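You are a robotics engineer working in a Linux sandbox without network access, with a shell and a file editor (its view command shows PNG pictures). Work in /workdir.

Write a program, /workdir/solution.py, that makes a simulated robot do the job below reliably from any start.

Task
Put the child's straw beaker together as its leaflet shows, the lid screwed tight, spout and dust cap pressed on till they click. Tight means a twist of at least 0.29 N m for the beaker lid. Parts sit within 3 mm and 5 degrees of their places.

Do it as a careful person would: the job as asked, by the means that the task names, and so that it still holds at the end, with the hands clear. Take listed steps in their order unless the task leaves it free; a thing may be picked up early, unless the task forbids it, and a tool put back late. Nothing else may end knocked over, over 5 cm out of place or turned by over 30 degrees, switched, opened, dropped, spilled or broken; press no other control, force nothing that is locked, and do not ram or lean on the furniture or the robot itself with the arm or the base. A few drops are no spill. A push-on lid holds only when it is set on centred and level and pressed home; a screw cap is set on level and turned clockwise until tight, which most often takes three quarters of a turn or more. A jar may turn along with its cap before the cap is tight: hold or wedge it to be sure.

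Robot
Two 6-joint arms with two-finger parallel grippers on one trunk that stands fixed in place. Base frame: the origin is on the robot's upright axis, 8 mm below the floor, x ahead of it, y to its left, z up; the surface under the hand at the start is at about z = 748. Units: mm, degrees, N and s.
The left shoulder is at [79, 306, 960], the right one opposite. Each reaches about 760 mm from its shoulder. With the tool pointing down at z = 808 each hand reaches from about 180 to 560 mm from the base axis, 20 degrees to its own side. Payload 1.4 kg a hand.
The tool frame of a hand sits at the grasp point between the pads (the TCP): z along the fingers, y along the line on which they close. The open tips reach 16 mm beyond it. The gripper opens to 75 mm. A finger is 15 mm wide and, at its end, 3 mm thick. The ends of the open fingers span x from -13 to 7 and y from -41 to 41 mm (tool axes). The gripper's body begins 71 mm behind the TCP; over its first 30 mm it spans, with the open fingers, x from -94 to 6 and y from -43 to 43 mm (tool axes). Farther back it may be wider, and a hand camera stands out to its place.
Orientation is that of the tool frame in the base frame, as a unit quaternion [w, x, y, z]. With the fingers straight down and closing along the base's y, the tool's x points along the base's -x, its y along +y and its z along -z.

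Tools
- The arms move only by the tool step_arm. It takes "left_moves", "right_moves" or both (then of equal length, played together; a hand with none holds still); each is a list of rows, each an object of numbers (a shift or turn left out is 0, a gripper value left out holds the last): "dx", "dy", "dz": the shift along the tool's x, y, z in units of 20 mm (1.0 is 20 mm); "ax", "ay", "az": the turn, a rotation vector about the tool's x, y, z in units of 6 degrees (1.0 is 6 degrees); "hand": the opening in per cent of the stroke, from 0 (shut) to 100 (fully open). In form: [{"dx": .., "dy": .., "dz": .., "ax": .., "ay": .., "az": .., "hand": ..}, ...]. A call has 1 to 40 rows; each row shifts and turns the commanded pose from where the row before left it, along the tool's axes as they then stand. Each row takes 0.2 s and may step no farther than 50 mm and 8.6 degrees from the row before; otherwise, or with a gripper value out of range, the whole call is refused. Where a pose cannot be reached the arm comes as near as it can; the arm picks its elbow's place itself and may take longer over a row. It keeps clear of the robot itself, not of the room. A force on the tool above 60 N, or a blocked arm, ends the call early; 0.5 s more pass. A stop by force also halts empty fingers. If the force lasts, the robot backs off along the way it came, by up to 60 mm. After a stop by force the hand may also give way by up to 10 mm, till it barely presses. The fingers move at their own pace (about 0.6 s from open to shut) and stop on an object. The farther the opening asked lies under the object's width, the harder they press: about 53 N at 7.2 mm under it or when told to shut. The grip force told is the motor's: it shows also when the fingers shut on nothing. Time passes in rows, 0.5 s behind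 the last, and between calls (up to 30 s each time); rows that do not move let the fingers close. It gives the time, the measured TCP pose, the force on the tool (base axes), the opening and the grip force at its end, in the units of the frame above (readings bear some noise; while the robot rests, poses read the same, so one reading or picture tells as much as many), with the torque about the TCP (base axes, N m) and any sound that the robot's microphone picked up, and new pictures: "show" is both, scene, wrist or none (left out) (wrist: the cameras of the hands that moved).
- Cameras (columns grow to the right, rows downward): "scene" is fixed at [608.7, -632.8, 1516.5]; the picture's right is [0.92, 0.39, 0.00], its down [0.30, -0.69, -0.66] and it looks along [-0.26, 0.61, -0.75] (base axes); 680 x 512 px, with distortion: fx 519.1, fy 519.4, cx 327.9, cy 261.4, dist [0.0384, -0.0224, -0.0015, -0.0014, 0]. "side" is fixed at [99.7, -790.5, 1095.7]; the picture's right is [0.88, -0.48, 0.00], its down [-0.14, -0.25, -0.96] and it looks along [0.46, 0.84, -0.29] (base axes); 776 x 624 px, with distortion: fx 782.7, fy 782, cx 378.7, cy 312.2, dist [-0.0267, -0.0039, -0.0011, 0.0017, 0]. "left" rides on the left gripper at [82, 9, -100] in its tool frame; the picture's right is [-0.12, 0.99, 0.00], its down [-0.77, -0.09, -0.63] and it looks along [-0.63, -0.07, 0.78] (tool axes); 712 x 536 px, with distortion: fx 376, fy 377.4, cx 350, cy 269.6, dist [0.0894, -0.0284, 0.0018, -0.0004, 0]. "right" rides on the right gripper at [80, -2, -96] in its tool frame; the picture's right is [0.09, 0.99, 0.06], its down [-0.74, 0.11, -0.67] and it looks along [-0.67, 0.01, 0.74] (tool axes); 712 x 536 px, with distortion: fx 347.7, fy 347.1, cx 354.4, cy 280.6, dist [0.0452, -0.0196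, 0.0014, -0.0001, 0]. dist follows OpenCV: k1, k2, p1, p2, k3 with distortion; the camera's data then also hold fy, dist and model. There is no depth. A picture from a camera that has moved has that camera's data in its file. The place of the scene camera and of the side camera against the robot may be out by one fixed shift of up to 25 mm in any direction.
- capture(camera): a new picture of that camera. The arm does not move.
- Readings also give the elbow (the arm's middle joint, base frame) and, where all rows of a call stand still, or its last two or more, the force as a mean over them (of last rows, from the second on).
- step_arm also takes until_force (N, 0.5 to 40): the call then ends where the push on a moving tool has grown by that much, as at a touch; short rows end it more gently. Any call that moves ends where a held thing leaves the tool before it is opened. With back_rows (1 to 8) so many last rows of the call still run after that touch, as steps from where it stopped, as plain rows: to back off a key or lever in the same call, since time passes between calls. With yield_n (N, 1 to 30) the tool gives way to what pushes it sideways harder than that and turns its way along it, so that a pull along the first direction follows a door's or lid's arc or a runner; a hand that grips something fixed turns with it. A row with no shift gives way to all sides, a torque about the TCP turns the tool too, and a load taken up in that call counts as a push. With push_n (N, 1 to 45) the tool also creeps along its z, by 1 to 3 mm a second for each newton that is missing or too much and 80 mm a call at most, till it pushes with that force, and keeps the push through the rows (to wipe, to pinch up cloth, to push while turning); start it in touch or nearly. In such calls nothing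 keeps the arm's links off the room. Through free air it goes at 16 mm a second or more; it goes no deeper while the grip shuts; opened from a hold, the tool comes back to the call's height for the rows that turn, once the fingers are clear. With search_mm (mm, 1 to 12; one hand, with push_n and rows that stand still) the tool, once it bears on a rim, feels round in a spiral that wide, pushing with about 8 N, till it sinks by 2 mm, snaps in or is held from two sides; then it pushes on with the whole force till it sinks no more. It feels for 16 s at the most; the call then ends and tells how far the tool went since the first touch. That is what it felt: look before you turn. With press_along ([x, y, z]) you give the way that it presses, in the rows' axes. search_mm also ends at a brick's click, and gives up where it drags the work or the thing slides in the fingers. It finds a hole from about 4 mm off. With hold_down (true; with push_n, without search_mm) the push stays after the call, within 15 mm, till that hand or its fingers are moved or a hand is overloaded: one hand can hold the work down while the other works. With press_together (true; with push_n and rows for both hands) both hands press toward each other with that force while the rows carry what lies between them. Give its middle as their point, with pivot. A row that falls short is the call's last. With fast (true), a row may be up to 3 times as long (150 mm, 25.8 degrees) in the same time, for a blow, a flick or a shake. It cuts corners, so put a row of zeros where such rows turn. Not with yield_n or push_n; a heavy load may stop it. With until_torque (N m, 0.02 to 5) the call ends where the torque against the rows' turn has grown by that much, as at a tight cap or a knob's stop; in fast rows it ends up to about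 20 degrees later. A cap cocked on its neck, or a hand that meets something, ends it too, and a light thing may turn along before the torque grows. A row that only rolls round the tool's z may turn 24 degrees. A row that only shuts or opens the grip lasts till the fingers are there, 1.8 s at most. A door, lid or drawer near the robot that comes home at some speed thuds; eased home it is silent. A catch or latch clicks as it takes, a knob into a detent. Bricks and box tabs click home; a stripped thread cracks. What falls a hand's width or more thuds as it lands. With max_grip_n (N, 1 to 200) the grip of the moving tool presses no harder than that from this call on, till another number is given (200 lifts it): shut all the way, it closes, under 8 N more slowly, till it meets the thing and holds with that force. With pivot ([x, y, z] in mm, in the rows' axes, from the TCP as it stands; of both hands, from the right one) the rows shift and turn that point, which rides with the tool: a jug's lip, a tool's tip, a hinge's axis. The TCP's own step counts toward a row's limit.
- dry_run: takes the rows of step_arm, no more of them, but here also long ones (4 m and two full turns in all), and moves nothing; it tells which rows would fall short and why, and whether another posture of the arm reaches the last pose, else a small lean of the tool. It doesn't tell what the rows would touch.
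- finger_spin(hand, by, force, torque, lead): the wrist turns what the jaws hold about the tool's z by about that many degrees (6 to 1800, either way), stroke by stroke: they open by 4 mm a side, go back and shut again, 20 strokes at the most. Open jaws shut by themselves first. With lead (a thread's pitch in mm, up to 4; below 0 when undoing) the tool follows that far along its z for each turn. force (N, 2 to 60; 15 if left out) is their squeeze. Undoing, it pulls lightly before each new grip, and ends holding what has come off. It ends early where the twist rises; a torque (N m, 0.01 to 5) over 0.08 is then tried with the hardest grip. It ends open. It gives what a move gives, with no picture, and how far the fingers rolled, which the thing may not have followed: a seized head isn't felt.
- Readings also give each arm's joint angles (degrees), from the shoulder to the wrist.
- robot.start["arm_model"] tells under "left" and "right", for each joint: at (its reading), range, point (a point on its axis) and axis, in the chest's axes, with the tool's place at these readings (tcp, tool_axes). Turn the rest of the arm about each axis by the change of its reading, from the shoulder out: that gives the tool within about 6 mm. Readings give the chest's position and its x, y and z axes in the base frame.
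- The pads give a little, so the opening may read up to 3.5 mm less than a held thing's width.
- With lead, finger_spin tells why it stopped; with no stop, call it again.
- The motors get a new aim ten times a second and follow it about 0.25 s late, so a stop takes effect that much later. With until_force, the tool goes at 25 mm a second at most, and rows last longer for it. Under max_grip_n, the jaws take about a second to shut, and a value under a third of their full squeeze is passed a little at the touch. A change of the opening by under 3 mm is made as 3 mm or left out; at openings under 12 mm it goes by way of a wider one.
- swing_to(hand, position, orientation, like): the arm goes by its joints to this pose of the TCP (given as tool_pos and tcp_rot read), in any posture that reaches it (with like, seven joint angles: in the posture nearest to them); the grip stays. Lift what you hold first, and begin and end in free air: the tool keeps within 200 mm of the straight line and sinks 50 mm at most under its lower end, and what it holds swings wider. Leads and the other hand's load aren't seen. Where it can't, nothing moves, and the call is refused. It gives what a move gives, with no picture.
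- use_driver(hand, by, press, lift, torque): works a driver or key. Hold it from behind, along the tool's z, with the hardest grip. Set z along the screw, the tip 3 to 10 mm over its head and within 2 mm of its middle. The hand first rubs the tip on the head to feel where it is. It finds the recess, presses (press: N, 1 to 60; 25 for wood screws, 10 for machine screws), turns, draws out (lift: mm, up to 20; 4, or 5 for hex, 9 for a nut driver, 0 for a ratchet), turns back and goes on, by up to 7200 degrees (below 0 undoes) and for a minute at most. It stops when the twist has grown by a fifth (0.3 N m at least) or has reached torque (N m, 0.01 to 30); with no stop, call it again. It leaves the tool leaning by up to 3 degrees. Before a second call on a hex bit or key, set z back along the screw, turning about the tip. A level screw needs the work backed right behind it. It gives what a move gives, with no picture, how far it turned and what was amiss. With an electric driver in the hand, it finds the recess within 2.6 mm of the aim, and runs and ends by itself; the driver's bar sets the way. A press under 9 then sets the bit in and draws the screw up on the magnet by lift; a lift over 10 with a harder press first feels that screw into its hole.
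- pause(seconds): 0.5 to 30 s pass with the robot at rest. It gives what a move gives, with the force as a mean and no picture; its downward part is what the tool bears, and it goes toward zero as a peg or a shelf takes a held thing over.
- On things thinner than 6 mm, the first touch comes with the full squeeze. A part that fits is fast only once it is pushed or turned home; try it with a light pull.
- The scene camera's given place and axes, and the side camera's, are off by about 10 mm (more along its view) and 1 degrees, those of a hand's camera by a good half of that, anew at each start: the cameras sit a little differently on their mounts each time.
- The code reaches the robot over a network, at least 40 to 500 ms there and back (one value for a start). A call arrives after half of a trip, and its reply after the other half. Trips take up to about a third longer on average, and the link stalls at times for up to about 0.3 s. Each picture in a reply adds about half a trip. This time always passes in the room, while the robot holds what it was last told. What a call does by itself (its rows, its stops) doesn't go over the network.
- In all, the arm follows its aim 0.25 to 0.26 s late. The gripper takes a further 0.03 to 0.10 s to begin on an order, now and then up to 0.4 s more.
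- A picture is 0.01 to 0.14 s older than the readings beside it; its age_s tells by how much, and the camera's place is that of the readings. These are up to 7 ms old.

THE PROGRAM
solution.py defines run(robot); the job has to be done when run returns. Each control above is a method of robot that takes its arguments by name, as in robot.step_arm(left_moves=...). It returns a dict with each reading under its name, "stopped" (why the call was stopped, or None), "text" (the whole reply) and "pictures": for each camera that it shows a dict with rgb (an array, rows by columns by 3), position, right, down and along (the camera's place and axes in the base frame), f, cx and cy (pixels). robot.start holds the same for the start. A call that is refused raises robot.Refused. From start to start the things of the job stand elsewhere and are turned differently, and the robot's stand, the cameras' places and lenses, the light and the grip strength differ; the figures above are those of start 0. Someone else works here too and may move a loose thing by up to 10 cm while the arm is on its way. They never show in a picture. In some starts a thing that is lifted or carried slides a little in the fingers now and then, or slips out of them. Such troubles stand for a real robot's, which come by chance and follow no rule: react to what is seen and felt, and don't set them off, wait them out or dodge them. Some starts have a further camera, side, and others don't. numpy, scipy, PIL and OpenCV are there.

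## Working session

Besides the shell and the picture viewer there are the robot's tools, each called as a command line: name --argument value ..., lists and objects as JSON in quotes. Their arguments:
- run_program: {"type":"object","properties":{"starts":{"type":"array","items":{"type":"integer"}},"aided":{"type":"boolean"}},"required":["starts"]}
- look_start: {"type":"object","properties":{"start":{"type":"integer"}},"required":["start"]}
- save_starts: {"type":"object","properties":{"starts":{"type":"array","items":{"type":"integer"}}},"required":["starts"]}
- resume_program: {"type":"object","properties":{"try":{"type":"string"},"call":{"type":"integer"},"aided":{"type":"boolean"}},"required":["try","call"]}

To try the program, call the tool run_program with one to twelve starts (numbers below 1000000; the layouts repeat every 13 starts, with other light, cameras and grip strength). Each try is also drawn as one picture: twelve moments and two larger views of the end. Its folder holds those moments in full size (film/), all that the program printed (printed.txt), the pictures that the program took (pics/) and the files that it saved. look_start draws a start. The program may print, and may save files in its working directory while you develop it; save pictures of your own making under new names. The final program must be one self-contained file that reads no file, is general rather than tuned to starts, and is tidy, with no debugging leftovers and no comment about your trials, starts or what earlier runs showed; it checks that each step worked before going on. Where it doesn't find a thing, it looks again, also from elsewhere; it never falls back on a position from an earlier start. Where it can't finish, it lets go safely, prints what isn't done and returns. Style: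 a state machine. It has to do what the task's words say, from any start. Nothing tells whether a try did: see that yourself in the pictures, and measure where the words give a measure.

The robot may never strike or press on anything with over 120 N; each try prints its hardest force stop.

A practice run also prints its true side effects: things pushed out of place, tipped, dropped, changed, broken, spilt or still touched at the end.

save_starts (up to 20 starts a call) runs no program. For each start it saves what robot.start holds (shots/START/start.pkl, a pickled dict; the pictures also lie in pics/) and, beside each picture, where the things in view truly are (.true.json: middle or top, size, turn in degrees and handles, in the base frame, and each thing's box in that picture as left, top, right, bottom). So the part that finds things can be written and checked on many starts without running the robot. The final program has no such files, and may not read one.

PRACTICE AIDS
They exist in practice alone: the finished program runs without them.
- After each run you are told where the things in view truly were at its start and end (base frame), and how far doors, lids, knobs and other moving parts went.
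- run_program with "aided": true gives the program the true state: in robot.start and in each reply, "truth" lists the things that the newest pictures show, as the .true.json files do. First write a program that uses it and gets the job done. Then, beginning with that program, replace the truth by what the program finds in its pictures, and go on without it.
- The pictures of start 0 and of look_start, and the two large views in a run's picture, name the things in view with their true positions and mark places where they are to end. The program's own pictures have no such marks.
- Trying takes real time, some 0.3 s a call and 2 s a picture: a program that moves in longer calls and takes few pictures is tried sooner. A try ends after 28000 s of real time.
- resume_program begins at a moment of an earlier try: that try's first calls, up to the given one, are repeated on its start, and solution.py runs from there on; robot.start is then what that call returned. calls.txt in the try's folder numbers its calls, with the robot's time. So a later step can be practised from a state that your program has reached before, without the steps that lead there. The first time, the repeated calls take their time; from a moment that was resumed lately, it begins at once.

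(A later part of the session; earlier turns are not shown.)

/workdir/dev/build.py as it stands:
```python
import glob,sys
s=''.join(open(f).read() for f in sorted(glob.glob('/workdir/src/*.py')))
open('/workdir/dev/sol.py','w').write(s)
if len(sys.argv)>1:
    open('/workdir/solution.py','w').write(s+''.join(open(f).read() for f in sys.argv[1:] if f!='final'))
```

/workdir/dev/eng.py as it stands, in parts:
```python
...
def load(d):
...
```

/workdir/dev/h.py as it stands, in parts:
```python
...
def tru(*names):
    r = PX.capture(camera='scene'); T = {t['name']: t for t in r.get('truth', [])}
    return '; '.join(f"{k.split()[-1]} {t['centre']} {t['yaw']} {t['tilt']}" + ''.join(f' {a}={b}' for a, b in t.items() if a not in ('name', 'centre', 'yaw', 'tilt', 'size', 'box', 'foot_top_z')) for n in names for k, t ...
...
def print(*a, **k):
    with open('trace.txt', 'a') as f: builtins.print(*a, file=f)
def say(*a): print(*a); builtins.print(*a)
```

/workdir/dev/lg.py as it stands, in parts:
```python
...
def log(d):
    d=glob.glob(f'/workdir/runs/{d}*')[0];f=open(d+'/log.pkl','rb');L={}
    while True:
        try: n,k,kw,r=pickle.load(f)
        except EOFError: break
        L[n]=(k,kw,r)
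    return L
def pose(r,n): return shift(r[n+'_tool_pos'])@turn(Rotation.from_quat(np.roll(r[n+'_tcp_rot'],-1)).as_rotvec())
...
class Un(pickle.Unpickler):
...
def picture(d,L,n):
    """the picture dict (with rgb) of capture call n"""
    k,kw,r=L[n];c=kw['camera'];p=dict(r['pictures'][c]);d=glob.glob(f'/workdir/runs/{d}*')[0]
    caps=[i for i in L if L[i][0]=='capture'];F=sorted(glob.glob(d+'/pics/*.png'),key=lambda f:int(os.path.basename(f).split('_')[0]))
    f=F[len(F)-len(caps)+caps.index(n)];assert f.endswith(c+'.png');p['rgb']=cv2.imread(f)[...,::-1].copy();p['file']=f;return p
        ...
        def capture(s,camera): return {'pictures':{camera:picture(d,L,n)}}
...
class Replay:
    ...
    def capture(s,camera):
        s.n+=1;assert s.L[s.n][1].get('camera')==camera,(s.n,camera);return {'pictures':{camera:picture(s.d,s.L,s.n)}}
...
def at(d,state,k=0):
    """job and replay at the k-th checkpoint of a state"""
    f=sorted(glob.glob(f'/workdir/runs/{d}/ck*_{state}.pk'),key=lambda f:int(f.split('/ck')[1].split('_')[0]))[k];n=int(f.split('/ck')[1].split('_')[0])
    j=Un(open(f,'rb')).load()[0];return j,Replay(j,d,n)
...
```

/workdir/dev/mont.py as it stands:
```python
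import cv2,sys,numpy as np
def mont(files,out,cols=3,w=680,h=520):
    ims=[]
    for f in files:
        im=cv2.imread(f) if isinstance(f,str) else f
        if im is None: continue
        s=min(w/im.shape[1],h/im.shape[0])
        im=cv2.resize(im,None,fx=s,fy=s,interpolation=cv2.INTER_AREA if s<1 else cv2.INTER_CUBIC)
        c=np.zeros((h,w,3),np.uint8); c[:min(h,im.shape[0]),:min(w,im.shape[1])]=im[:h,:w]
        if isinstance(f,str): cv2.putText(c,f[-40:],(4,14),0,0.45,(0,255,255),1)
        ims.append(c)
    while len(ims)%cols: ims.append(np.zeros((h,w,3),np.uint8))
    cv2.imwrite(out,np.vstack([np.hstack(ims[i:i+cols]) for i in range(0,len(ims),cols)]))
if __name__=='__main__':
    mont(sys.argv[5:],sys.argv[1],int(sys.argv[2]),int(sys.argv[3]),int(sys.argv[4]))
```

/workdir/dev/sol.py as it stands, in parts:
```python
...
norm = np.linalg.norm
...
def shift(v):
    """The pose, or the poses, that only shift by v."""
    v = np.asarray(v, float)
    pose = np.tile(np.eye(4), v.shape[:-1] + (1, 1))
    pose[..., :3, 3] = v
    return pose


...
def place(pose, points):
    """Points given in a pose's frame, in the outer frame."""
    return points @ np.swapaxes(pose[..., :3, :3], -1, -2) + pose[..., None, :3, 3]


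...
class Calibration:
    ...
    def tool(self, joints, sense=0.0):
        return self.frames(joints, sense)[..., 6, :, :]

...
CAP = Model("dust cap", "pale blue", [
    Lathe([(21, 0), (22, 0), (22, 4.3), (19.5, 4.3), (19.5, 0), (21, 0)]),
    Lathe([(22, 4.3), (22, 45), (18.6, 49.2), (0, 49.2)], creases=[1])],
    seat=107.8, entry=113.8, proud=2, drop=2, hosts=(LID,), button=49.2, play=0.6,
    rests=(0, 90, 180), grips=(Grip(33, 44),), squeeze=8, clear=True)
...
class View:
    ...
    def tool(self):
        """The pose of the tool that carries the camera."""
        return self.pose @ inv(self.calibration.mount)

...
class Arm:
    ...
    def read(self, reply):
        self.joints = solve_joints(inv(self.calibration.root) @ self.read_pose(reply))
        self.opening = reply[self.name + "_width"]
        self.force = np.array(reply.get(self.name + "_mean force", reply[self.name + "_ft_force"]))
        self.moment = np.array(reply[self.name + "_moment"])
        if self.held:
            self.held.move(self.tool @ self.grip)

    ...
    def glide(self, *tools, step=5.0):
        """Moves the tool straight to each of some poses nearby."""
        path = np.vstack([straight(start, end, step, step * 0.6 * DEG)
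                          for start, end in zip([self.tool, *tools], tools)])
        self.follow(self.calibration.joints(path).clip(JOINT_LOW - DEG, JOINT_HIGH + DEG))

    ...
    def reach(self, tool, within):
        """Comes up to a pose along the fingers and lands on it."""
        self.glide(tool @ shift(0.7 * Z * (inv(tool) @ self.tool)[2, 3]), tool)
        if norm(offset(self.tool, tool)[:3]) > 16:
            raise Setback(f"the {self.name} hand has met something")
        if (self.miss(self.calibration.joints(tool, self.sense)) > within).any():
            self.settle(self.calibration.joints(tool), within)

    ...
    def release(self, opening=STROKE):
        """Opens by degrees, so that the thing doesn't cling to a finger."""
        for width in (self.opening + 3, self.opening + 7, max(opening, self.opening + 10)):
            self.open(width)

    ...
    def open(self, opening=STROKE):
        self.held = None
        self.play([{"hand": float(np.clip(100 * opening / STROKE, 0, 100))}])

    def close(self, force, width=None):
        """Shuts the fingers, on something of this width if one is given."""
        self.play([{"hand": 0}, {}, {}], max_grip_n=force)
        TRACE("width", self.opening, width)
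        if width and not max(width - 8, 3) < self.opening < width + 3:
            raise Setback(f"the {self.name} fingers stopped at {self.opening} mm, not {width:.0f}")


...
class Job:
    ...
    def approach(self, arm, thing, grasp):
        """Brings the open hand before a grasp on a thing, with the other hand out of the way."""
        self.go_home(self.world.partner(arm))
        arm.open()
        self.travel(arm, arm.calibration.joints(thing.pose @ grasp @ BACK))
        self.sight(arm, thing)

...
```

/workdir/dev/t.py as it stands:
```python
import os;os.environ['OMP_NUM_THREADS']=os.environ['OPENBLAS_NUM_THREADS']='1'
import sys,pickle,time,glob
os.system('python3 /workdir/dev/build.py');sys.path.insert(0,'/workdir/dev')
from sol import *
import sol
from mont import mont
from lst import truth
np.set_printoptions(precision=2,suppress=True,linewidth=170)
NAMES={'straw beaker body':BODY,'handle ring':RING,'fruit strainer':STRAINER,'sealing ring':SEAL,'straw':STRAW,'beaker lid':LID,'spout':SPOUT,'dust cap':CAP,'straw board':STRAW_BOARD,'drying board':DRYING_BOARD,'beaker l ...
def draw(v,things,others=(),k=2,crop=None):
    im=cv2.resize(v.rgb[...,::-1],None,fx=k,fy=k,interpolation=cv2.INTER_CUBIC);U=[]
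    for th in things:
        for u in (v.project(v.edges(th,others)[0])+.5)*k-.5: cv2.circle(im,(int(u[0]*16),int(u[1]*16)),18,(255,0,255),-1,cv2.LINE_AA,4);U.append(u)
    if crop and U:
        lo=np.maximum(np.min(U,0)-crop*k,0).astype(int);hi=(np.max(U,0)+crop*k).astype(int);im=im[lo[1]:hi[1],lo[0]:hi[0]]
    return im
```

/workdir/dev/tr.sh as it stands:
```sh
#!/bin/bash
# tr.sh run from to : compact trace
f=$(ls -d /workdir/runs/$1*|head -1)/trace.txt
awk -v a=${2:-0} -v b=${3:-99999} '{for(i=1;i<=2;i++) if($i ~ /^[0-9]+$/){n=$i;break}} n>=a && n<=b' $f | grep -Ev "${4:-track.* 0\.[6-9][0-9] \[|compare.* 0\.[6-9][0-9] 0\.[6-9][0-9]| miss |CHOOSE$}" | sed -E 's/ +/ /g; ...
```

run_program --starts '[26,30,31,34,35,36,37,38]'

```text
start 26: the program ran to its end; ended at 1182 s after 496 calls; force stops 0; side effects: none; picture: runs/035_start26/film.png
truly, at the start (base frame, mm): straw beaker body middle [475.0, -127.0, 796.0], turned 126.0 degrees; handle ring middle [655.0, 191.0, 780.0], turned -46.0 degrees; fruit strainer middle [485.0, 274.0, 781.0], turned -95.0 degrees; sealing ring middle [471.0, 101.0, 769.0], turned 69.0 degrees; straw middle [499.0, -405.0, 812.0], turned -123.0 degrees; beaker lid middle [545.0, -368.0, 772.0], turned 174.0 degrees; spout middle [363.0, -318.0, 768.0], turned -29.0 degrees; dust cap middle [276.0, -328.0, 772.0], turned 77.0 degrees; straw board middle [436.0, -343.0, 772.0], turned -100.0 degrees; drying board middle [534.0, 155.0, 782.0], turned -95.0 degrees
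truly, at the end (base frame, mm): straw beaker body middle [395.0, -48.0, 796.0], turned 106.0 degrees; handle ring middle [395.0, -49.0, 802.0], turned -107.0 degrees; fruit strainer middle [395.0, -48.0, 821.0], turned -170.0 degrees; sealing ring middle [395.0, -48.0, 845.0], turned 29.0 degrees; straw middle [394.0, -48.0, 816.0], turned -74.0 degrees; beaker lid middle [395.0, -48.0, 846.0], turned 35.0 degrees; spout middle [395.0, -48.0, 874.0], turned -106.0 degrees; dust cap middle [395.0, -48.0, 877.0], turned 14.0 degrees; straw board middle [436.0, -343.0, 772.0], turned -100.0 degrees; drying board middle [534.0, 155.0, 782.0], turned -94.0 degrees
END 496 cpu=240 []

start 30: the program ran to its end; ended at 1736 s after 706 calls; force stops 0; side effects: none; picture: runs/035_start30/film.png
truly, at the start (base frame, mm): straw beaker body middle [520.0, -122.0, 787.0], turned 117.0 degrees; handle ring middle [718.0, 142.0, 775.0], turned -97.0 degrees; fruit strainer middle [644.0, 196.0, 773.0], turned 91.0 degrees; sealing ring middle [535.0, 86.0, 761.0], turned 52.0 degrees; straw middle [476.0, -437.0, 802.0], turned 78.0 degrees; beaker lid middle [561.0, -372.0, 764.0], turned 90.0 degrees; spout middle [487.0, -355.0, 759.0], turned 130.0 degrees; dust cap middle [358.0, -314.0, 772.0], turned -15.0 degrees; straw board middle [460.0, -371.0, 764.0], turned -114.0 degrees
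truly, at the end (base frame, mm): straw beaker body middle [428.0, -119.0, 787.0], turned 101.0 degrees; handle ring middle [427.0, -120.0, 793.0], turned 160.0 degrees; beaker lid middle [428.0, -119.0, 834.0], turned -54.0 degrees; spout middle [428.0, -119.0, 862.0], turned -118.0 degrees; straw board middle [460.0, -371.0, 764.0], turned -114.0 degrees
SETBACK 535 CHECK (6): the dust cap isn't seen on the beaker
SETBACK 594 CHOOSE (6): the dust cap isn't found
SETBACK 650 CHOOSE (6): the dust cap isn't found
SETBACK 706 CHOOSE (6): the dust cap isn't found
END 706 cpu=309 ["the dust cap isn't fitted"]

start 31: the program ran to its end; ended at 1268 s after 543 calls; force stops 0; side effects: none; picture: runs/035_start31/film.png
truly, at the start (base frame, mm): straw beaker body middle [507.0, 28.0, 793.0], turned 53.0 degrees; handle ring middle [610.0, 295.0, 767.0], turned -5.0 degrees; fruit strainer middle [398.0, 316.0, 776.0], turned -15.0 degrees; sealing ring middle [475.0, 143.0, 763.0], turned -30.0 degrees; straw middle [627.0, -317.0, 810.0], turned 20.0 degrees; beaker lid middle [443.0, -158.0, 766.0], turned 115.0 degrees; spout middle [585.0, -391.0, 762.0], turned 15.0 degrees; dust cap middle [458.0, -364.0, 775.0], turned 61.0 degrees; drying board middle [528.0, 215.0, 777.0], turned -81.0 degrees
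truly, at the end (base frame, mm): straw beaker body middle [431.0, -53.0, 793.0], turned 66.0 degrees; handle ring middle [431.0, -53.0, 799.0], turned -148.0 degrees; fruit strainer middle [431.0, -53.0, 819.0], turned -89.0 degrees; sealing ring middle [432.0, -53.0, 845.0], turned -128.0 degrees; straw middle [430.0, -53.0, 814.0], turned 51.0 degrees; beaker lid middle [431.0, -53.0, 846.0], turned -111.0 degrees; spout middle [431.0, -53.0, 877.0], turned -38.0 degrees; dust cap middle [431.0, -53.0, 880.0], turned 111.0 degrees; straw board middle [549.0, -277.0, 766.0], turned -85.0 degrees; drying board middle [528.0, 215.0, 777.0], turned -81.0 degrees
END 543 cpu=195 []

start 34: the program ran to its end; ended at 1447 s after 526 calls; force stops 0; side effects: none; picture: runs/035_start34/film.png
truly, at the start (base frame, mm): straw beaker body middle [533.0, 87.0, 794.0], turned -176.0 degrees; handle ring middle [529.0, 363.0, 779.0], turned -63.0 degrees; fruit strainer middle [573.0, -272.0, 780.0], turned 45.0 degrees; sealing ring middle [362.0, 240.0, 768.0], turned 39.0 degrees; straw middle [614.0, -236.0, 810.0], turned -80.0 degrees; beaker lid middle [595.0, -60.0, 771.0], turned 102.0 degrees; spout middle [393.0, -283.0, 760.0], turned -177.0 degrees; dust cap middle [325.0, 396.0, 779.0], turned -174.0 degrees; drying board middle [418.0, 295.0, 780.0], turned -91.0 degrees; straw board middle [542.0, -182.0, 771.0], turned -68.0 degrees
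truly, at the end (base frame, mm): straw beaker body middle [380.0, 26.0, 794.0], turned -117.0 degrees; handle ring middle [380.0, 27.0, 800.0], turned -26.0 degrees; fruit strainer middle [381.0, 26.0, 818.0], turned 41.0 degrees; sealing ring middle [381.0, 26.0, 841.0], turned -74.0 degrees; straw middle [380.0, 26.0, 813.0], turned -50.0 degrees; beaker lid middle [380.0, 26.0, 842.0], turned -90.0 degrees; spout middle [380.0, 26.0, 869.0], turned -81.0 degrees; dust cap middle [380.0, 26.0, 872.0], turned -112.0 degrees; drying board middle [418.0, 295.0, 780.0], turned -91.0 degrees; straw board middle [542.0, -182.0, 771.0], turned -68.0 degrees
END 526 cpu=185 []

start 35: the program ran to its end; ended at 1662 s after 696 calls; force stops 0; side effects: none; picture: runs/035_start35/film.png
truly, at the start (base frame, mm): straw beaker body middle [430.0, 206.0, 788.0], turned -175.0 degrees; handle ring middle [474.0, 503.0, 770.0], turned 8.0 degrees; fruit strainer middle [501.0, -161.0, 771.0], turned 136.0 degrees; sealing ring middle [299.0, 380.0, 758.0], turned -100.0 degrees; straw middle [518.0, -103.0, 805.0], turned -140.0 degrees; beaker lid middle [576.0, -7.0, 761.0], turned -134.0 degrees; spout middle [409.0, -231.0, 749.0], turned -45.0 degrees; dust cap middle [294.0, 552.0, 770.0], turned -104.0 degrees; drying board middle [353.0, 451.0, 772.0], turned -82.0 degrees; straw board middle [444.0, -39.0, 761.0], turned -76.0 degrees
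truly, at the end (base frame, mm): straw beaker body middle [306.0, 115.0, 788.0], turned 138.0 degrees; handle ring middle [306.0, 115.0, 794.0], turned -89.0 degrees; straw middle [306.0, 115.0, 809.0], turned -80.0 degrees; beaker lid middle [306.0, 115.0, 841.0], turned 72.0 degrees; spout middle [306.0, 115.0, 872.0], turned 76.0 degrees; dust cap middle [306.0, 115.0, 875.0], turned 176.0 degrees; drying board middle [353.0, 451.0, 772.0], turned -82.0 degrees
SETBACK 61 PICK (0): the beaker body isn't seen where it should be
SETBACK 228 SET_ON (2): the right arm stopped: out of reach
SETBACK 408 TIGHTEN (4): the left arm stopped: stopped in row 4 (left hand): the held thing left the tool; the commanded pose is now the measured one
END 696 cpu=242 []

start 36: the program ran to its end; ended at 1215 s after 515 calls; force stops 0; side effects: none; picture: runs/035_start36/film.png
truly, at the start (base frame, mm): straw beaker body middle [486.0, 47.0, 778.0], turned -67.0 degrees; handle ring middle [550.0, 395.0, 762.0], turned -167.0 degrees; fruit strainer middle [357.0, 414.0, 764.0], turned 174.0 degrees; sealing ring middle [405.0, 254.0, 752.0], turned 115.0 degrees; straw middle [576.0, -197.0, 794.0], turned 40.0 degrees; beaker lid middle [509.0, -119.0, 754.0], turned 91.0 degrees; spout middle [419.0, -99.0, 751.0], turned -30.0 degrees; dust cap middle [576.0, -254.0, 763.0], turned -115.0 degrees; drying board middle [459.0, 312.0, 764.0], turned -88.0 degrees; straw board middle [490.0, -171.0, 755.0], turned -75.0 degrees
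truly, at the end (base frame, mm): straw beaker body middle [379.0, 30.0, 778.0], turned -115.0 degrees; handle ring middle [379.0, 30.0, 784.0], turned 125.0 degrees; fruit strainer middle [379.0, 30.0, 802.0], turned 145.0 degrees; sealing ring middle [379.0, 31.0, 825.0], turned 15.0 degrees; straw middle [380.0, 30.0, 797.0], turned 58.0 degrees; beaker lid middle [379.0, 30.0, 826.0], turned -74.0 degrees; spout middle [379.0, 30.0, 853.0], turned -82.0 degrees; dust cap middle [379.0, 30.0, 856.0], turned -47.0 degrees; drying board middle [459.0, 312.0, 764.0], turned -88.0 degrees; straw board middle [490.0, -171.0, 755.0], turned -75.0 degrees
END 515 cpu=202 []

start 37: the program ran to its end; ended at 1043 s after 472 calls; force stops 0; side effects: none; picture: runs/035_start37/film.png
truly, at the start (base frame, mm): straw beaker body middle [468.0, -88.0, 780.0], turned 2.0 degrees; handle ring middle [555.0, 245.0, 764.0], turned 142.0 degrees; fruit strainer middle [394.0, 143.0, 765.0], turned 78.0 degrees; sealing ring middle [439.0, 81.0, 753.0], turned -150.0 degrees; straw middle [515.0, -437.0, 796.0], turned -108.0 degrees; beaker lid middle [388.0, -464.0, 756.0], turned -158.0 degrees; spout middle [563.0, -388.0, 752.0], turned -127.0 degrees; dust cap middle [326.0, -226.0, 756.0], turned -117.0 degrees; drying board middle [500.0, 136.0, 765.0], turned -93.0 degrees; straw board middle [482.0, -353.0, 756.0], turned -99.0 degrees
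truly, at the end (base frame, mm): straw beaker body middle [396.0, -54.0, 780.0], turned -35.0 degrees; handle ring middle [396.0, -54.0, 786.0], turned 65.0 degrees; fruit strainer middle [395.0, -55.0, 805.0], turned 30.0 degrees; sealing ring middle [395.0, -55.0, 828.0], turned -180.0 degrees; straw middle [397.0, -54.0, 799.0], turned -49.0 degrees; beaker lid middle [396.0, -54.0, 829.0], turned 88.0 degrees; spout middle [396.0, -54.0, 857.0], turned -89.0 degrees; dust cap middle [396.0, -54.0, 860.0], turned -171.0 degrees; straw board middle [482.0, -353.0, 756.0], turned -99.0 degrees; drying board middle [500.0, 136.0, 765.0], turned -93.0 degrees
SETBACK 178 CHECK (2): the sealing ring doesn't sit in its place
END 472 cpu=203 []

start 38: the program ran to its end; ended at 1177 s after 524 calls; force stops 0; side effects: none; picture: runs/035_start38/film.png
truly, at the start (base frame, mm): straw beaker body middle [498.0, -88.0, 782.0], turned 66.0 degrees; handle ring middle [659.0, 177.0, 766.0], turned -5.0 degrees; fruit strainer middle [509.0, 273.0, 767.0], turned -104.0 degrees; sealing ring middle [462.0, 117.0, 755.0], turned -13.0 degrees; straw middle [525.0, -378.0, 797.0], turned -25.0 degrees; beaker lid middle [375.0, -370.0, 757.0], turned -168.0 degrees; spout middle [422.0, -321.0, 754.0], turned -21.0 degrees; dust cap middle [458.0, -485.0, 758.0], turned 0.0 degrees; straw board middle [493.0, -318.0, 758.0], turned -111.0 degrees; drying board middle [529.0, 162.0, 767.0], turned -101.0 degrees
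truly, at the end (base frame, mm): straw beaker body middle [403.0, -65.0, 782.0], turned 53.0 degrees; handle ring middle [402.0, -65.0, 787.0], turned -34.0 degrees; beaker lid middle [403.0, -65.0, 830.0], turned 52.0 degrees; spout middle [403.0, -65.0, 858.0], turned -166.0 degrees; dust cap middle [403.0, -65.0, 861.0], turned 59.0 degrees; straw board middle [493.0, -318.0, 758.0], turned -111.0 degrees; drying board middle [529.0, 162.0, 767.0], turned -101.0 degrees
SETBACK 415 CHOOSE (6): the dust cap isn't found
END 524 cpu=216 []
```

```bash
cd /workdir && python3 dev/st.py 035_start3[057] | cut -c1-1000; dev/tr.sh 035_start30 490 594 xxx | cut -c1-1100; grep "found dust" runs/035_start38/trace.txt
```

```text
035_start30 | 58 body r c2 p10 put | 76 ring l c106 p40 h h d0.8,-5 BIND6 s0.4,0.7 | 119 stra l c15 p30 h d2.8,2! d6.7,2! h h d1.0,-2 s0.7,0.2 | 178 seal l c24 p30 h d1.1,-0! d3.0,3! h h h d0.5,-2 s0.7,0.6 | 242 lid r c25 p10 h h d0.2,-1! d1.7,-4 s0.2,4.0 scr s0.3,2.2 s0.5,0.9 s0.2,0.2 tig tw5:0.98 put | 373 stra r c15 p10 h d1.5,-6 s0.7,-0.1 | 415 spou r c88 p80 h h d2.7,-7 s0.8,1.5 pre 12 20 !heard: snap 28 | 469 cap r c2 p0 h h h h d0.6,-2 <<535 CHECK (6): the dust cap isn't seen on the beaker>> <<594 CHOOSE (6): the dust cap isn't found>> !heard: thud, thud, t <<650 CHOOSE (6): the dust cap isn't found>> <<706 CHOOSE (6): the dust cap isn't found>> LOW 88than0.32 93than0.44 535cdus0.31 

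035_start35 | 58 body l c3 p0 <<61 PICK (0): the beaker body isn't seen where it should be>> | 118 body l c6 p10 put | 135 ring l c24 p10 h d2.6,-6 s1.0,0.7 | 167 stra r c16 p20 h d0.8,-4 s1.0,-0.2 | 208 seal l c22 p10 !right hand out of re <<228 SET_ON (2): the right arm stopped: out of reach>> h d1.3,-4 s1.0,0.6 | 286 lid r c30 p30 h h h d2.1,-5 s0.6,5.0 scr s0.5,3.2 s0.8,1.6 s0.7,-0.1 tig !stopped in row 4 (le <<408 TIGHTEN (4): the left arm stopped: stopped in row 4 (left >> put tig tw5:0.96 put | 492 stra r c25 p20 h h d0.9,-4 s0.2,0.1 | 531 spou r c54 p70 h d2.4,-6 s0.6,1.3 pre 12 !heard: snap 20 | 589 cap l c1 p0 h h h h h h d0.6,-4 s1.1,1.5 pre 12 20 !heard: snap 28 LOW 61tbea0.02 301tlid0.37 385tbea0.39 418tbea0.43 

035_start37 | 58 body r c3 p10 put | 76 ring l c10 p10 h d0.9,-4 s0.6,0.4 | 109 stra l c3 p10 h d2.0,-3 s0.9,0.1 | 142 seal l c9 p10 h h d0.3,-2 s0.2,2.6,t9 <<178 CHECK (2): the sealing ring doesn't sit in its place>> ref | 178 seal r c14 p0 h h d0.6,-3 s1.7,0.0 | 213 lid r c16 p0 h h h d1.5,-3 s0.4,4.0 scr s0.6,2.3 s0.4,1.1 s0.8,-0.5 tig tw4:0.71 put | 337 stra r c13 p10 h h d0.9,-4 s0.6,0.4 | 375 spou r c72 p50 h h d2.5,-6 s0.1,0.6 pre 12 20 !heard: snap 28 | 426 cap r c5 p10 h d0.5,-3 s0.2,1.9 pre 12 !heard: snap 20 LOW  

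 507 track body 0.75 [0.2 0.9 0.6 -0.1 -0.1 -0.1]; 507 track body 0.73 [-1.5 -1.7 -0.4 0.9 0. 0.2]; 507 track dust cap 0.59 [-0.1 0.3 0.4 0.2 -0.1 0. ]; 507 compare dust cap 0.64 0.75 ; 507 rel [0.3 1.7 7.9] [-0.7 -0.6]; 507 miss [1.8 0.2]; 514 track body 0.76 [-0. 1.2 0.4 -0. -0.1 0.2]; 514 track body 0.72 [-1.2 -2.5 -0.6 1.1 -0. 0.2]; 514 track dust cap 0.61 [-0.1 0.1 0.4 -0. -0.1 -0. ]; 514 compare dust cap 0.64 0.73 ; 514 rel [2.5 -0.6 9.8] [-1. -0.6]; 514 miss [1.5 1.8]; 521 track body 0.76 [0.3 -1.5 0.4 -0.1 -0. -0.3]; 521 track body 0.71 [-1.2 -0.9 -0.6 0.9 -0. -1.1]; 521 track dust cap 0.61 [-0.2 0.1 0.3 0. 0. -0. ]; 521 compare dust cap 0.64 0.75 ; 521 rel [1.1 2.2 6.5] [-1. -0.3]; 521 miss [1.7 1.5]; 526 track body 0.78 [-0.5 -0.2 0.2 -0. 0.1 -0.1]; 526 track body 0.72 [-0.5 -0.3 -0.3 0.9 -0.1 0.3]; 526 track dust cap 0.61 [-0.2 0.2 0.5 0. -0.1 0. ]; 526 compare dust cap 0.63 0.74 ; 526 rel [1.7 1.1 7.5] [-1. -0.5]; 526 miss [0.4 0.5]; 529 track body 0.77 [-0.4 1.1 -0.3 -0.1 -0.2 0.3]; 529 track body 0.73 [-1. -1.2 0.4 0.5 -0. -1. ]; 529 track dust cap 0.63 [0.2 0.1 -0. 0.2
== 533 CHECK; 535 track body 0.80 [0.2 -0.2 0.1 0.1 0.1 -0.2]; 535 track body 0.73 [-0.9 -0.5 0.2 0.7 -0.1 0.5]; 535 compare dust cap 0.31 0.76 ;
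SETBACK 535 CHECK (6): the dust cap isn't seen on the beaker;
== 535 RECOVER;
== 540 SURVEY; found body 0.73 (([423.8, -119.6, 742.5]), 0); found dust cap 0.48 None;
== 594 CHOOSE;
SETBACK 594 CHOOSE (6): the dust cap isn't found;
== 594 RECOVER;
    found dust cap 0.48 None
    found dust cap 0.59 (array([ 463.2, -477.5,  737.2]), 0)
```

```bash
cd /workdir && grep "thud" runs/035_start30/trace.txt; python3 dev/mont.py /tmp/m.jpg 4 330 330 runs/035_start30/t529_ccap{0,1}.jpg runs/035_start30/t535_ccap{0,1}.jpg
```

```text
   ! 633 {'heard': 'thud, thud, thud, thud'}
```

View /tmp/m.jpg

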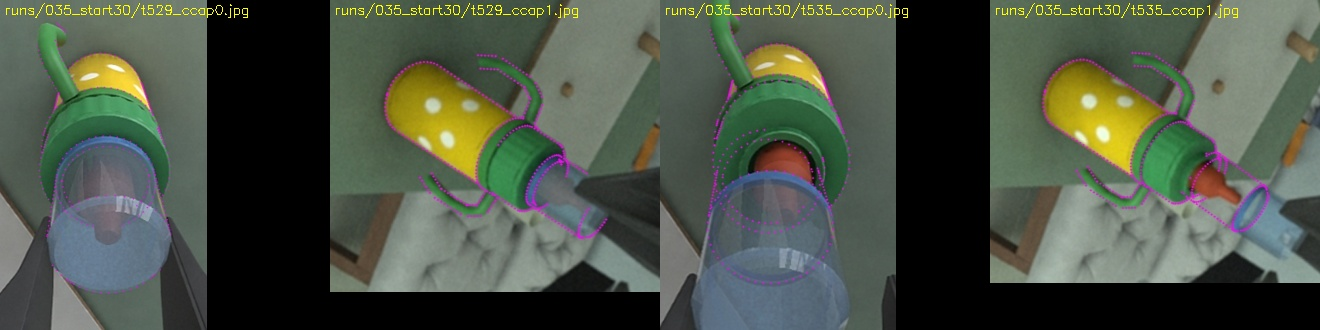

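```bash
cd /workdir/dev && cat > x.py <<'E'
from lg import *
np.set_printoptions(precision=1)
j,R=at('035_start30','CHECK',-1);W=j.world;p=j.plan;a=p.arm
for i in list(range(478,482))+list(range(527,541)):
    k,kw,r=R.L[i]
    if k=='step_arm' and a.name+'_moves' in kw: a.read(r);m=kw[a.name+'_moves'];print(i,round(r['time']),len(m),m[0].get('hand'),a.tool[:3,3]-j.body.pose[:3,3],a.force,a.opening,r[a.name+'_grip_force'])
print(R.L[532][2]['text'][:300])
o=[cv2.resize(picture(R.d,R.L,n)['rgb'][60:460,130:580,::-1],None,fx=.7,fy=.7) for n in [i for i in R.L if i>527 and R.L[i][1].get('camera')=='right'][:12][:2]+[i for i in R.L if i>536 and R.L[i][1].get('camera')=='right'][:2]]
cv2.imwrite('/tmp/m.jpg',np.hstack(o))
E
python3 x.py
```

```text
478 1206 10 None [ -64.9 -194.1   74.8] [-1.5  0.3 -0.2] 39.5 6.8
480 1212 20 None [  2.3  -3.5 253.5] [1.7 0.  1.5] 39.5 7.4
481 1215 8 None [  3.2  -1.3 197.4] [-2.2 -0.9 -1.1] 39.5 6.4
527 1338 10 None [  2.5  -2.7 146.9] [ 1.5 -0.1  0.8] 39.5 7.6
530 1343 1 56.666666666666664 [  1.8  -2.5 146.7] [-0.6 -0.2  0. ] 42.0 0.0
531 1344 1 62.0 [  2.1  -2.8 146.8] [0.4 0.1 0.2] 46.9 0.1
532 1345 1 71.33333333333333 [  2.1  -2.7 146.8] [ 0.1 -0.1  0.2] 52.8 0.0
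533 1349 13 None [  4.8  -2.7 190.1] [-0.4 -0.4 -0.9] 52.8 0.1
537 1356 5 None [  6.   -2.  190.7] [-0.4 -0.  -0.3] 52.8 0.1
539 1370 24 None [-138.1 -283.   264.1] [-1.5  0.  -1. ] 52.8 0.1
540 1372 1 100.0 [-138.  -282.9  264.1] [-0.7  0.5 -0.5] 74.9 0.0
time: 1345.4
left_tool_pos: [517.5, 45.8, 994.9]
left_tcp_rot: [0.59, 0.754, 0.235, -0.164]
left_ft_force: [0.5, 0.2, -0.4]
left_mean force: [0.68, -0.19, 0.0]
left_moment: [-0.03, 0.0, 0.0]
left_width: 74.9
left_grip_force: 0.0
left_joint angles: [13.5, 26.4, 0.0, 97.2, 10.7, 20.9, -99.4]
left_elbo
```

View /tmp/m.jpg

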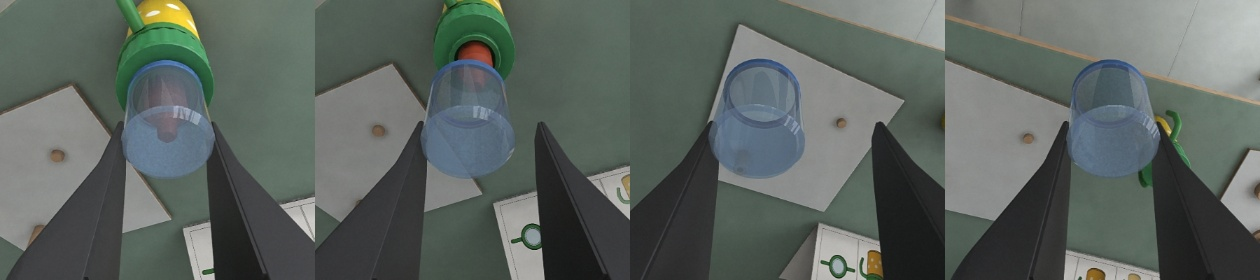

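```bash
cd /workdir && cat > dev/e1.py <<'E'
j=JOB;arm=j.plan.arm
say('start',tru('cap'))
for f in (8,15,30,60,60,8):
    arm.close(f);w=arm.opening;arm.open(70);say(f,w,tru('cap'))
E
echo '{"from":"/workdir/runs/035_start30/ck535_RECOVER.pk","exp":"/workdir/dev/e1.py"}' > dev/cfg.json; python3 dev/build.py dev/h.py; cd dev; python3 -c "
from lg import *
L=log('035_start30')
for i in range(622,635):
    k,kw,r=L[i]
    if k=='step_arm': m=kw.get('right_moves') or [{}];print(i,len(m),m[0].get('hand'),r['right_width'],end=' | ')
"
```

```text
622 1 None 74.9 | 623 9 None 74.9 | 624 1 100.0 74.9 | 626 14 None 74.9 | 627 1 0.0 39.2 | 629 12 None 39.2 | 630 1 0.0 39.2 | 632 13 None 39.2 | 633 1 100.0 74.9 | 
```

resume_program --try "035_start30" --call 535 --aided true

```text
start 30: the program ran to its end; ended at 1375 s after 19 calls; force stops 0; side effects: straw cup hood is still touched; picture: runs/036_start30/film.png
truly, at the start (base frame, mm): straw beaker body middle [520.0, -122.0, 787.0], turned 117.0 degrees; handle ring middle [718.0, 142.0, 775.0], turned -97.0 degrees; fruit strainer middle [644.0, 196.0, 773.0], turned 91.0 degrees; sealing ring middle [535.0, 86.0, 761.0], turned 52.0 degrees; straw middle [476.0, -437.0, 802.0], turned 78.0 degrees; beaker lid middle [561.0, -372.0, 764.0], turned 90.0 degrees; spout middle [487.0, -355.0, 759.0], turned 130.0 degrees; dust cap middle [358.0, -314.0, 772.0], turned -15.0 degrees; straw board middle [460.0, -371.0, 764.0], turned -114.0 degrees
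truly, at the end (base frame, mm): straw beaker body middle [427.0, -120.0, 787.0], turned 101.0 degrees; handle ring middle [427.0, -121.0, 793.0], turned 161.0 degrees; fruit strainer middle [427.0, -120.0, 811.0], turned 27.0 degrees; sealing ring middle [426.0, -120.0, 834.0], turned 11.0 degrees; straw middle [427.0, -120.0, 806.0], turned 94.0 degrees; beaker lid middle [427.0, -120.0, 834.0], turned -54.0 degrees; spout middle [427.0, -120.0, 862.0], turned -118.0 degrees; dust cap middle [440.0, -109.0, 911.0], turned -63.0 degrees; drying board middle [602.0, 128.0, 773.0], turned -103.0 degrees; straw board middle [460.0, -371.0, 764.0], turned -114.0 degrees; beaker leaflet middle [824.0, -163.0, 874.0], turned -114.0 degrees
start cap [424.0, -124.0, 911.0] -62.0 0
8 39.5 cap [441.0, -109.0, 911.0] -62.0 1
15 39.5 cap [440.0, -110.0, 912.0] -62.0 1
30 39.5 cap [441.0, -109.0, 911.0] -62.0 1
60 39.5 cap [441.0, -109.0, 911.0] -62.0 1
60 39.5 cap [441.0, -109.0, 911.0] -62.0 1
8 39.5 cap [440.0, -109.0, 911.0] -63.0 1
```

```bash
cd /workdir/dev && cat > x.py <<'E'
from lg import *
out=[]
for d in sorted(glob.glob('/workdir/runs/03[045]_*')):
    F=sorted(glob.glob(d+'/ck*_CHECK.pk'))
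    if not F: continue
    j=Un(open(F[-1],'rb')).load()[0];p=j.plan
    if p.thing.model is not CAP: continue
    s=j.world.table.scale;e=place(p.arm.grip,np.array([[0,0,45*s]]))[0]
    out.append((round(e[2],1),round(e[0],1),round(p.width-44*s,1),d[-11:]))
print(*[' '.join(map(str,o)) for o in sorted(out)],sep=' | ')
E
python3 x.py
```

```text
-9.1 3.4 -2.7 034_start32 | -6.7 1.0 -2.6 034_start22 | -6.3 -1.9 -1.1 030_start23 | -4.9 0.0 -2.8 034_start28 | -4.5 3.6 -1.0 035_start34 | -4.3 -4.3 -2.9 035_start31 | -4.3 -1.1 -2.2 034_start18 | -4.3 0.5 -1.6 030_start19 | -4.3 0.9 -1.8 034_start27 | -4.2 0.7 -1.0 035_start35 | -4.1 3.4 -1.4 034_start29 | -4.0 -0.8 -1.8 030_start21 | -3.9 -3.7 -3.2 030_start20 | -3.6 1.8 -3.9 030_start17 | -2.7 7.4 -2.4 035_start26 | -2.6 -5.0 -1.0 034_start33 | -2.6 -1.2 -1.6 035_start38 | -2.3 3.7 -0.8 035_start37 | -0.8 1.5 -1.0 035_start36 | 1.0 3.8 -1.6 035_start30
```

```bash
cd /workdir && cat > dev/e1.py <<'E'
j=JOB;p=j.plan;arm=p.arm;cap=p.thing
def tc():
    r = PX.capture(camera='scene'); return np.array([t['centre'] for t in r['truth'] if t['name']=='dust cap'][0],float)
j.approach(arm,cap,p.grasp);arm.open(66);c0=tc();s=j.world.table.scale
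for x,f in ((0,8),(4,8),(-4,8),(0,15),(4,15)):
    out=[]
    for depth in range(4,31,2):
        c=tc()
        G=shift((c-c0)*[1,1,0])@cap.pose@p.grasp@shift([-x,0,depth-8-12*s])
        arm.reach(G,(1.5,1.2));c=tc()
        arm.close(f);w=arm.opening;arm.release(66);m=norm(tc()-c)
        out.append(f"{depth}:{w}"+(f" STUCK{m:.0f}" if m>5 else ''))
    say(x,f,*out)
E
echo '{"from":"/workdir/runs/035_start30/ck469_PICK.pk","exp":"/workdir/dev/e1.py"}' > dev/cfg.json; python3 dev/build.py dev/h.py
```

```text
(no output)
```

resume_program --try "035_start30" --call 469 --aided true

```text
start 30: the program ran to its end; ended at 2085 s after 621 calls; force stops 0; side effects: none; picture: runs/037_start30/film.png
truly, at the start (base frame, mm): straw beaker body middle [520.0, -122.0, 787.0], turned 117.0 degrees; handle ring middle [718.0, 142.0, 775.0], turned -97.0 degrees; fruit strainer middle [644.0, 196.0, 773.0], turned 91.0 degrees; sealing ring middle [535.0, 86.0, 761.0], turned 52.0 degrees; straw middle [476.0, -437.0, 802.0], turned 78.0 degrees; beaker lid middle [561.0, -372.0, 764.0], turned 90.0 degrees; spout middle [487.0, -355.0, 759.0], turned 130.0 degrees; dust cap middle [358.0, -314.0, 772.0], turned -15.0 degrees; straw board middle [460.0, -371.0, 764.0], turned -114.0 degrees
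truly, at the end (base frame, mm): straw beaker body middle [428.0, -121.0, 787.0], turned 101.0 degrees; handle ring middle [427.0, -122.0, 793.0], turned 161.0 degrees; fruit strainer middle [427.0, -121.0, 811.0], turned 27.0 degrees; sealing ring middle [426.0, -121.0, 834.0], turned 12.0 degrees; straw middle [427.0, -121.0, 806.0], turned 94.0 degrees; beaker lid middle [428.0, -121.0, 834.0], turned -54.0 degrees; spout middle [428.0, -121.0, 862.0], turned -118.0 degrees; dust cap middle [357.0, -314.0, 772.0], turned -14.0 degrees; straw board middle [460.0, -371.0, 764.0], turned -114.0 degrees
0 8 4:39.5 6:39.5 8:39.5 10:39.5 12:39.5 14:39.5 16:39.5 18:39.5 20:39.5 22:39.5 24:39.2 26:39.5 28:39.5 30:39.5
4 8 4:39.5 6:39.5 8:39.5 10:39.5 12:39.5 14:39.5 16:39.5 18:39.5 20:39.2 22:39.2 24:39.2 26:39.2 28:39.2 30:39.2
-4 8 4:39.5 6:39.9 8:39.5 10:39.9 12:39.9 14:39.5 16:39.5 18:39.5 20:39.2 22:39.5 24:39.5 26:39.5 28:39.5 30:39.5
0 15 4:39.5 6:39.5 8:39.5 10:39.5 12:39.2 14:39.2 16:39.2 18:39.2 20:39.2 22:39.2 24:39.2 26:39.2 28:39.2 30:39.2
4 15 4:39.2 6:39.5 8:39.5 10:39.2 12:39.2 14:39.5 16:39.2 18:39.2 20:39.2 22:38.8 24:39.2 26:39.2 28:38.8 30:38.8
```

```bash
cd /workdir && cat > dev/e1.py <<'E'
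j=JOB;arm=j.plan.arm;T=arm.tool
def st(t): say(t,arm.opening,tru('cap','body'))
arm.close(15);arm.release(66);st('gradual')
arm.close(15);arm.glide(shift(-46*Z)@T,step=3);st('down');arm.release(56);st('released');arm.glide(T);st('up')
arm.close(15);arm.glide(shift(-52*Z)@T,step=3);st('down');arm.release(56);st('released');arm.glide(T);st('up')
E
echo '{"from":"/workdir/runs/035_start30/ck535_RECOVER.pk","exp":"/workdir/dev/e1.py"}' > dev/cfg.json; python3 dev/build.py dev/h.py
```

```text
(no output)
```

resume_program --try "035_start30" --call 535 --aided true

```text
start 30: the program ran to its end; ended at 1390 s after 23 calls; force stops 0; side effects: straw cup hood is still touched; picture: runs/038_start30/film.png
truly, at the start (base frame, mm): straw beaker body middle [520.0, -122.0, 787.0], turned 117.0 degrees; handle ring middle [718.0, 142.0, 775.0], turned -97.0 degrees; fruit strainer middle [644.0, 196.0, 773.0], turned 91.0 degrees; sealing ring middle [535.0, 86.0, 761.0], turned 52.0 degrees; straw middle [476.0, -437.0, 802.0], turned 78.0 degrees; beaker lid middle [561.0, -372.0, 764.0], turned 90.0 degrees; spout middle [487.0, -355.0, 759.0], turned 130.0 degrees; dust cap middle [358.0, -314.0, 772.0], turned -15.0 degrees; straw board middle [460.0, -371.0, 764.0], turned -114.0 degrees
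truly, at the end (base frame, mm): straw beaker body middle [432.0, -116.0, 787.0], turned 100.0 degrees; handle ring middle [432.0, -117.0, 793.0], turned 160.0 degrees; beaker lid middle [432.0, -116.0, 834.0], turned -54.0 degrees; spout middle [432.0, -116.0, 862.0], turned -119.0 degrees; dust cap middle [436.0, -114.0, 913.0], turned -62.0 degrees; drying board middle [602.0, 128.0, 773.0], turned -103.0 degrees; straw board middle [460.0, -371.0, 764.0], turned -114.0 degrees; beaker leaflet middle [824.0, -163.0, 874.0], turned -114.0 degrees
gradual 65.5 cap [439.0, -111.0, 912.0] -62.0 0; body [427.0, -120.0, 787.0] 101.0 0
down 39.5 cap [428.0, -120.0, 870.0] -62.0 0; body [427.0, -119.0, 787.0] 101.0 1
released 56.3 cap [437.0, -114.0, 870.0] -62.0 2; body [431.0, -118.0, 787.0] 100.0 0
up 56.3 cap [438.0, -115.0, 914.0] -62.0 1; body [432.0, -117.0, 787.0] 100.0 0
down 39.5 cap [429.0, -119.0, 870.0] -62.0 1; body [432.0, -116.0, 787.0] 100.0 0
released 56.3 cap [434.0, -114.0, 868.0] -62.0 4; body [432.0, -116.0, 787.0] 100.0 0
up 56.3 cap [436.0, -114.0, 913.0] -62.0 2; body [432.0, -116.0, 787.0] 100.0 0
```

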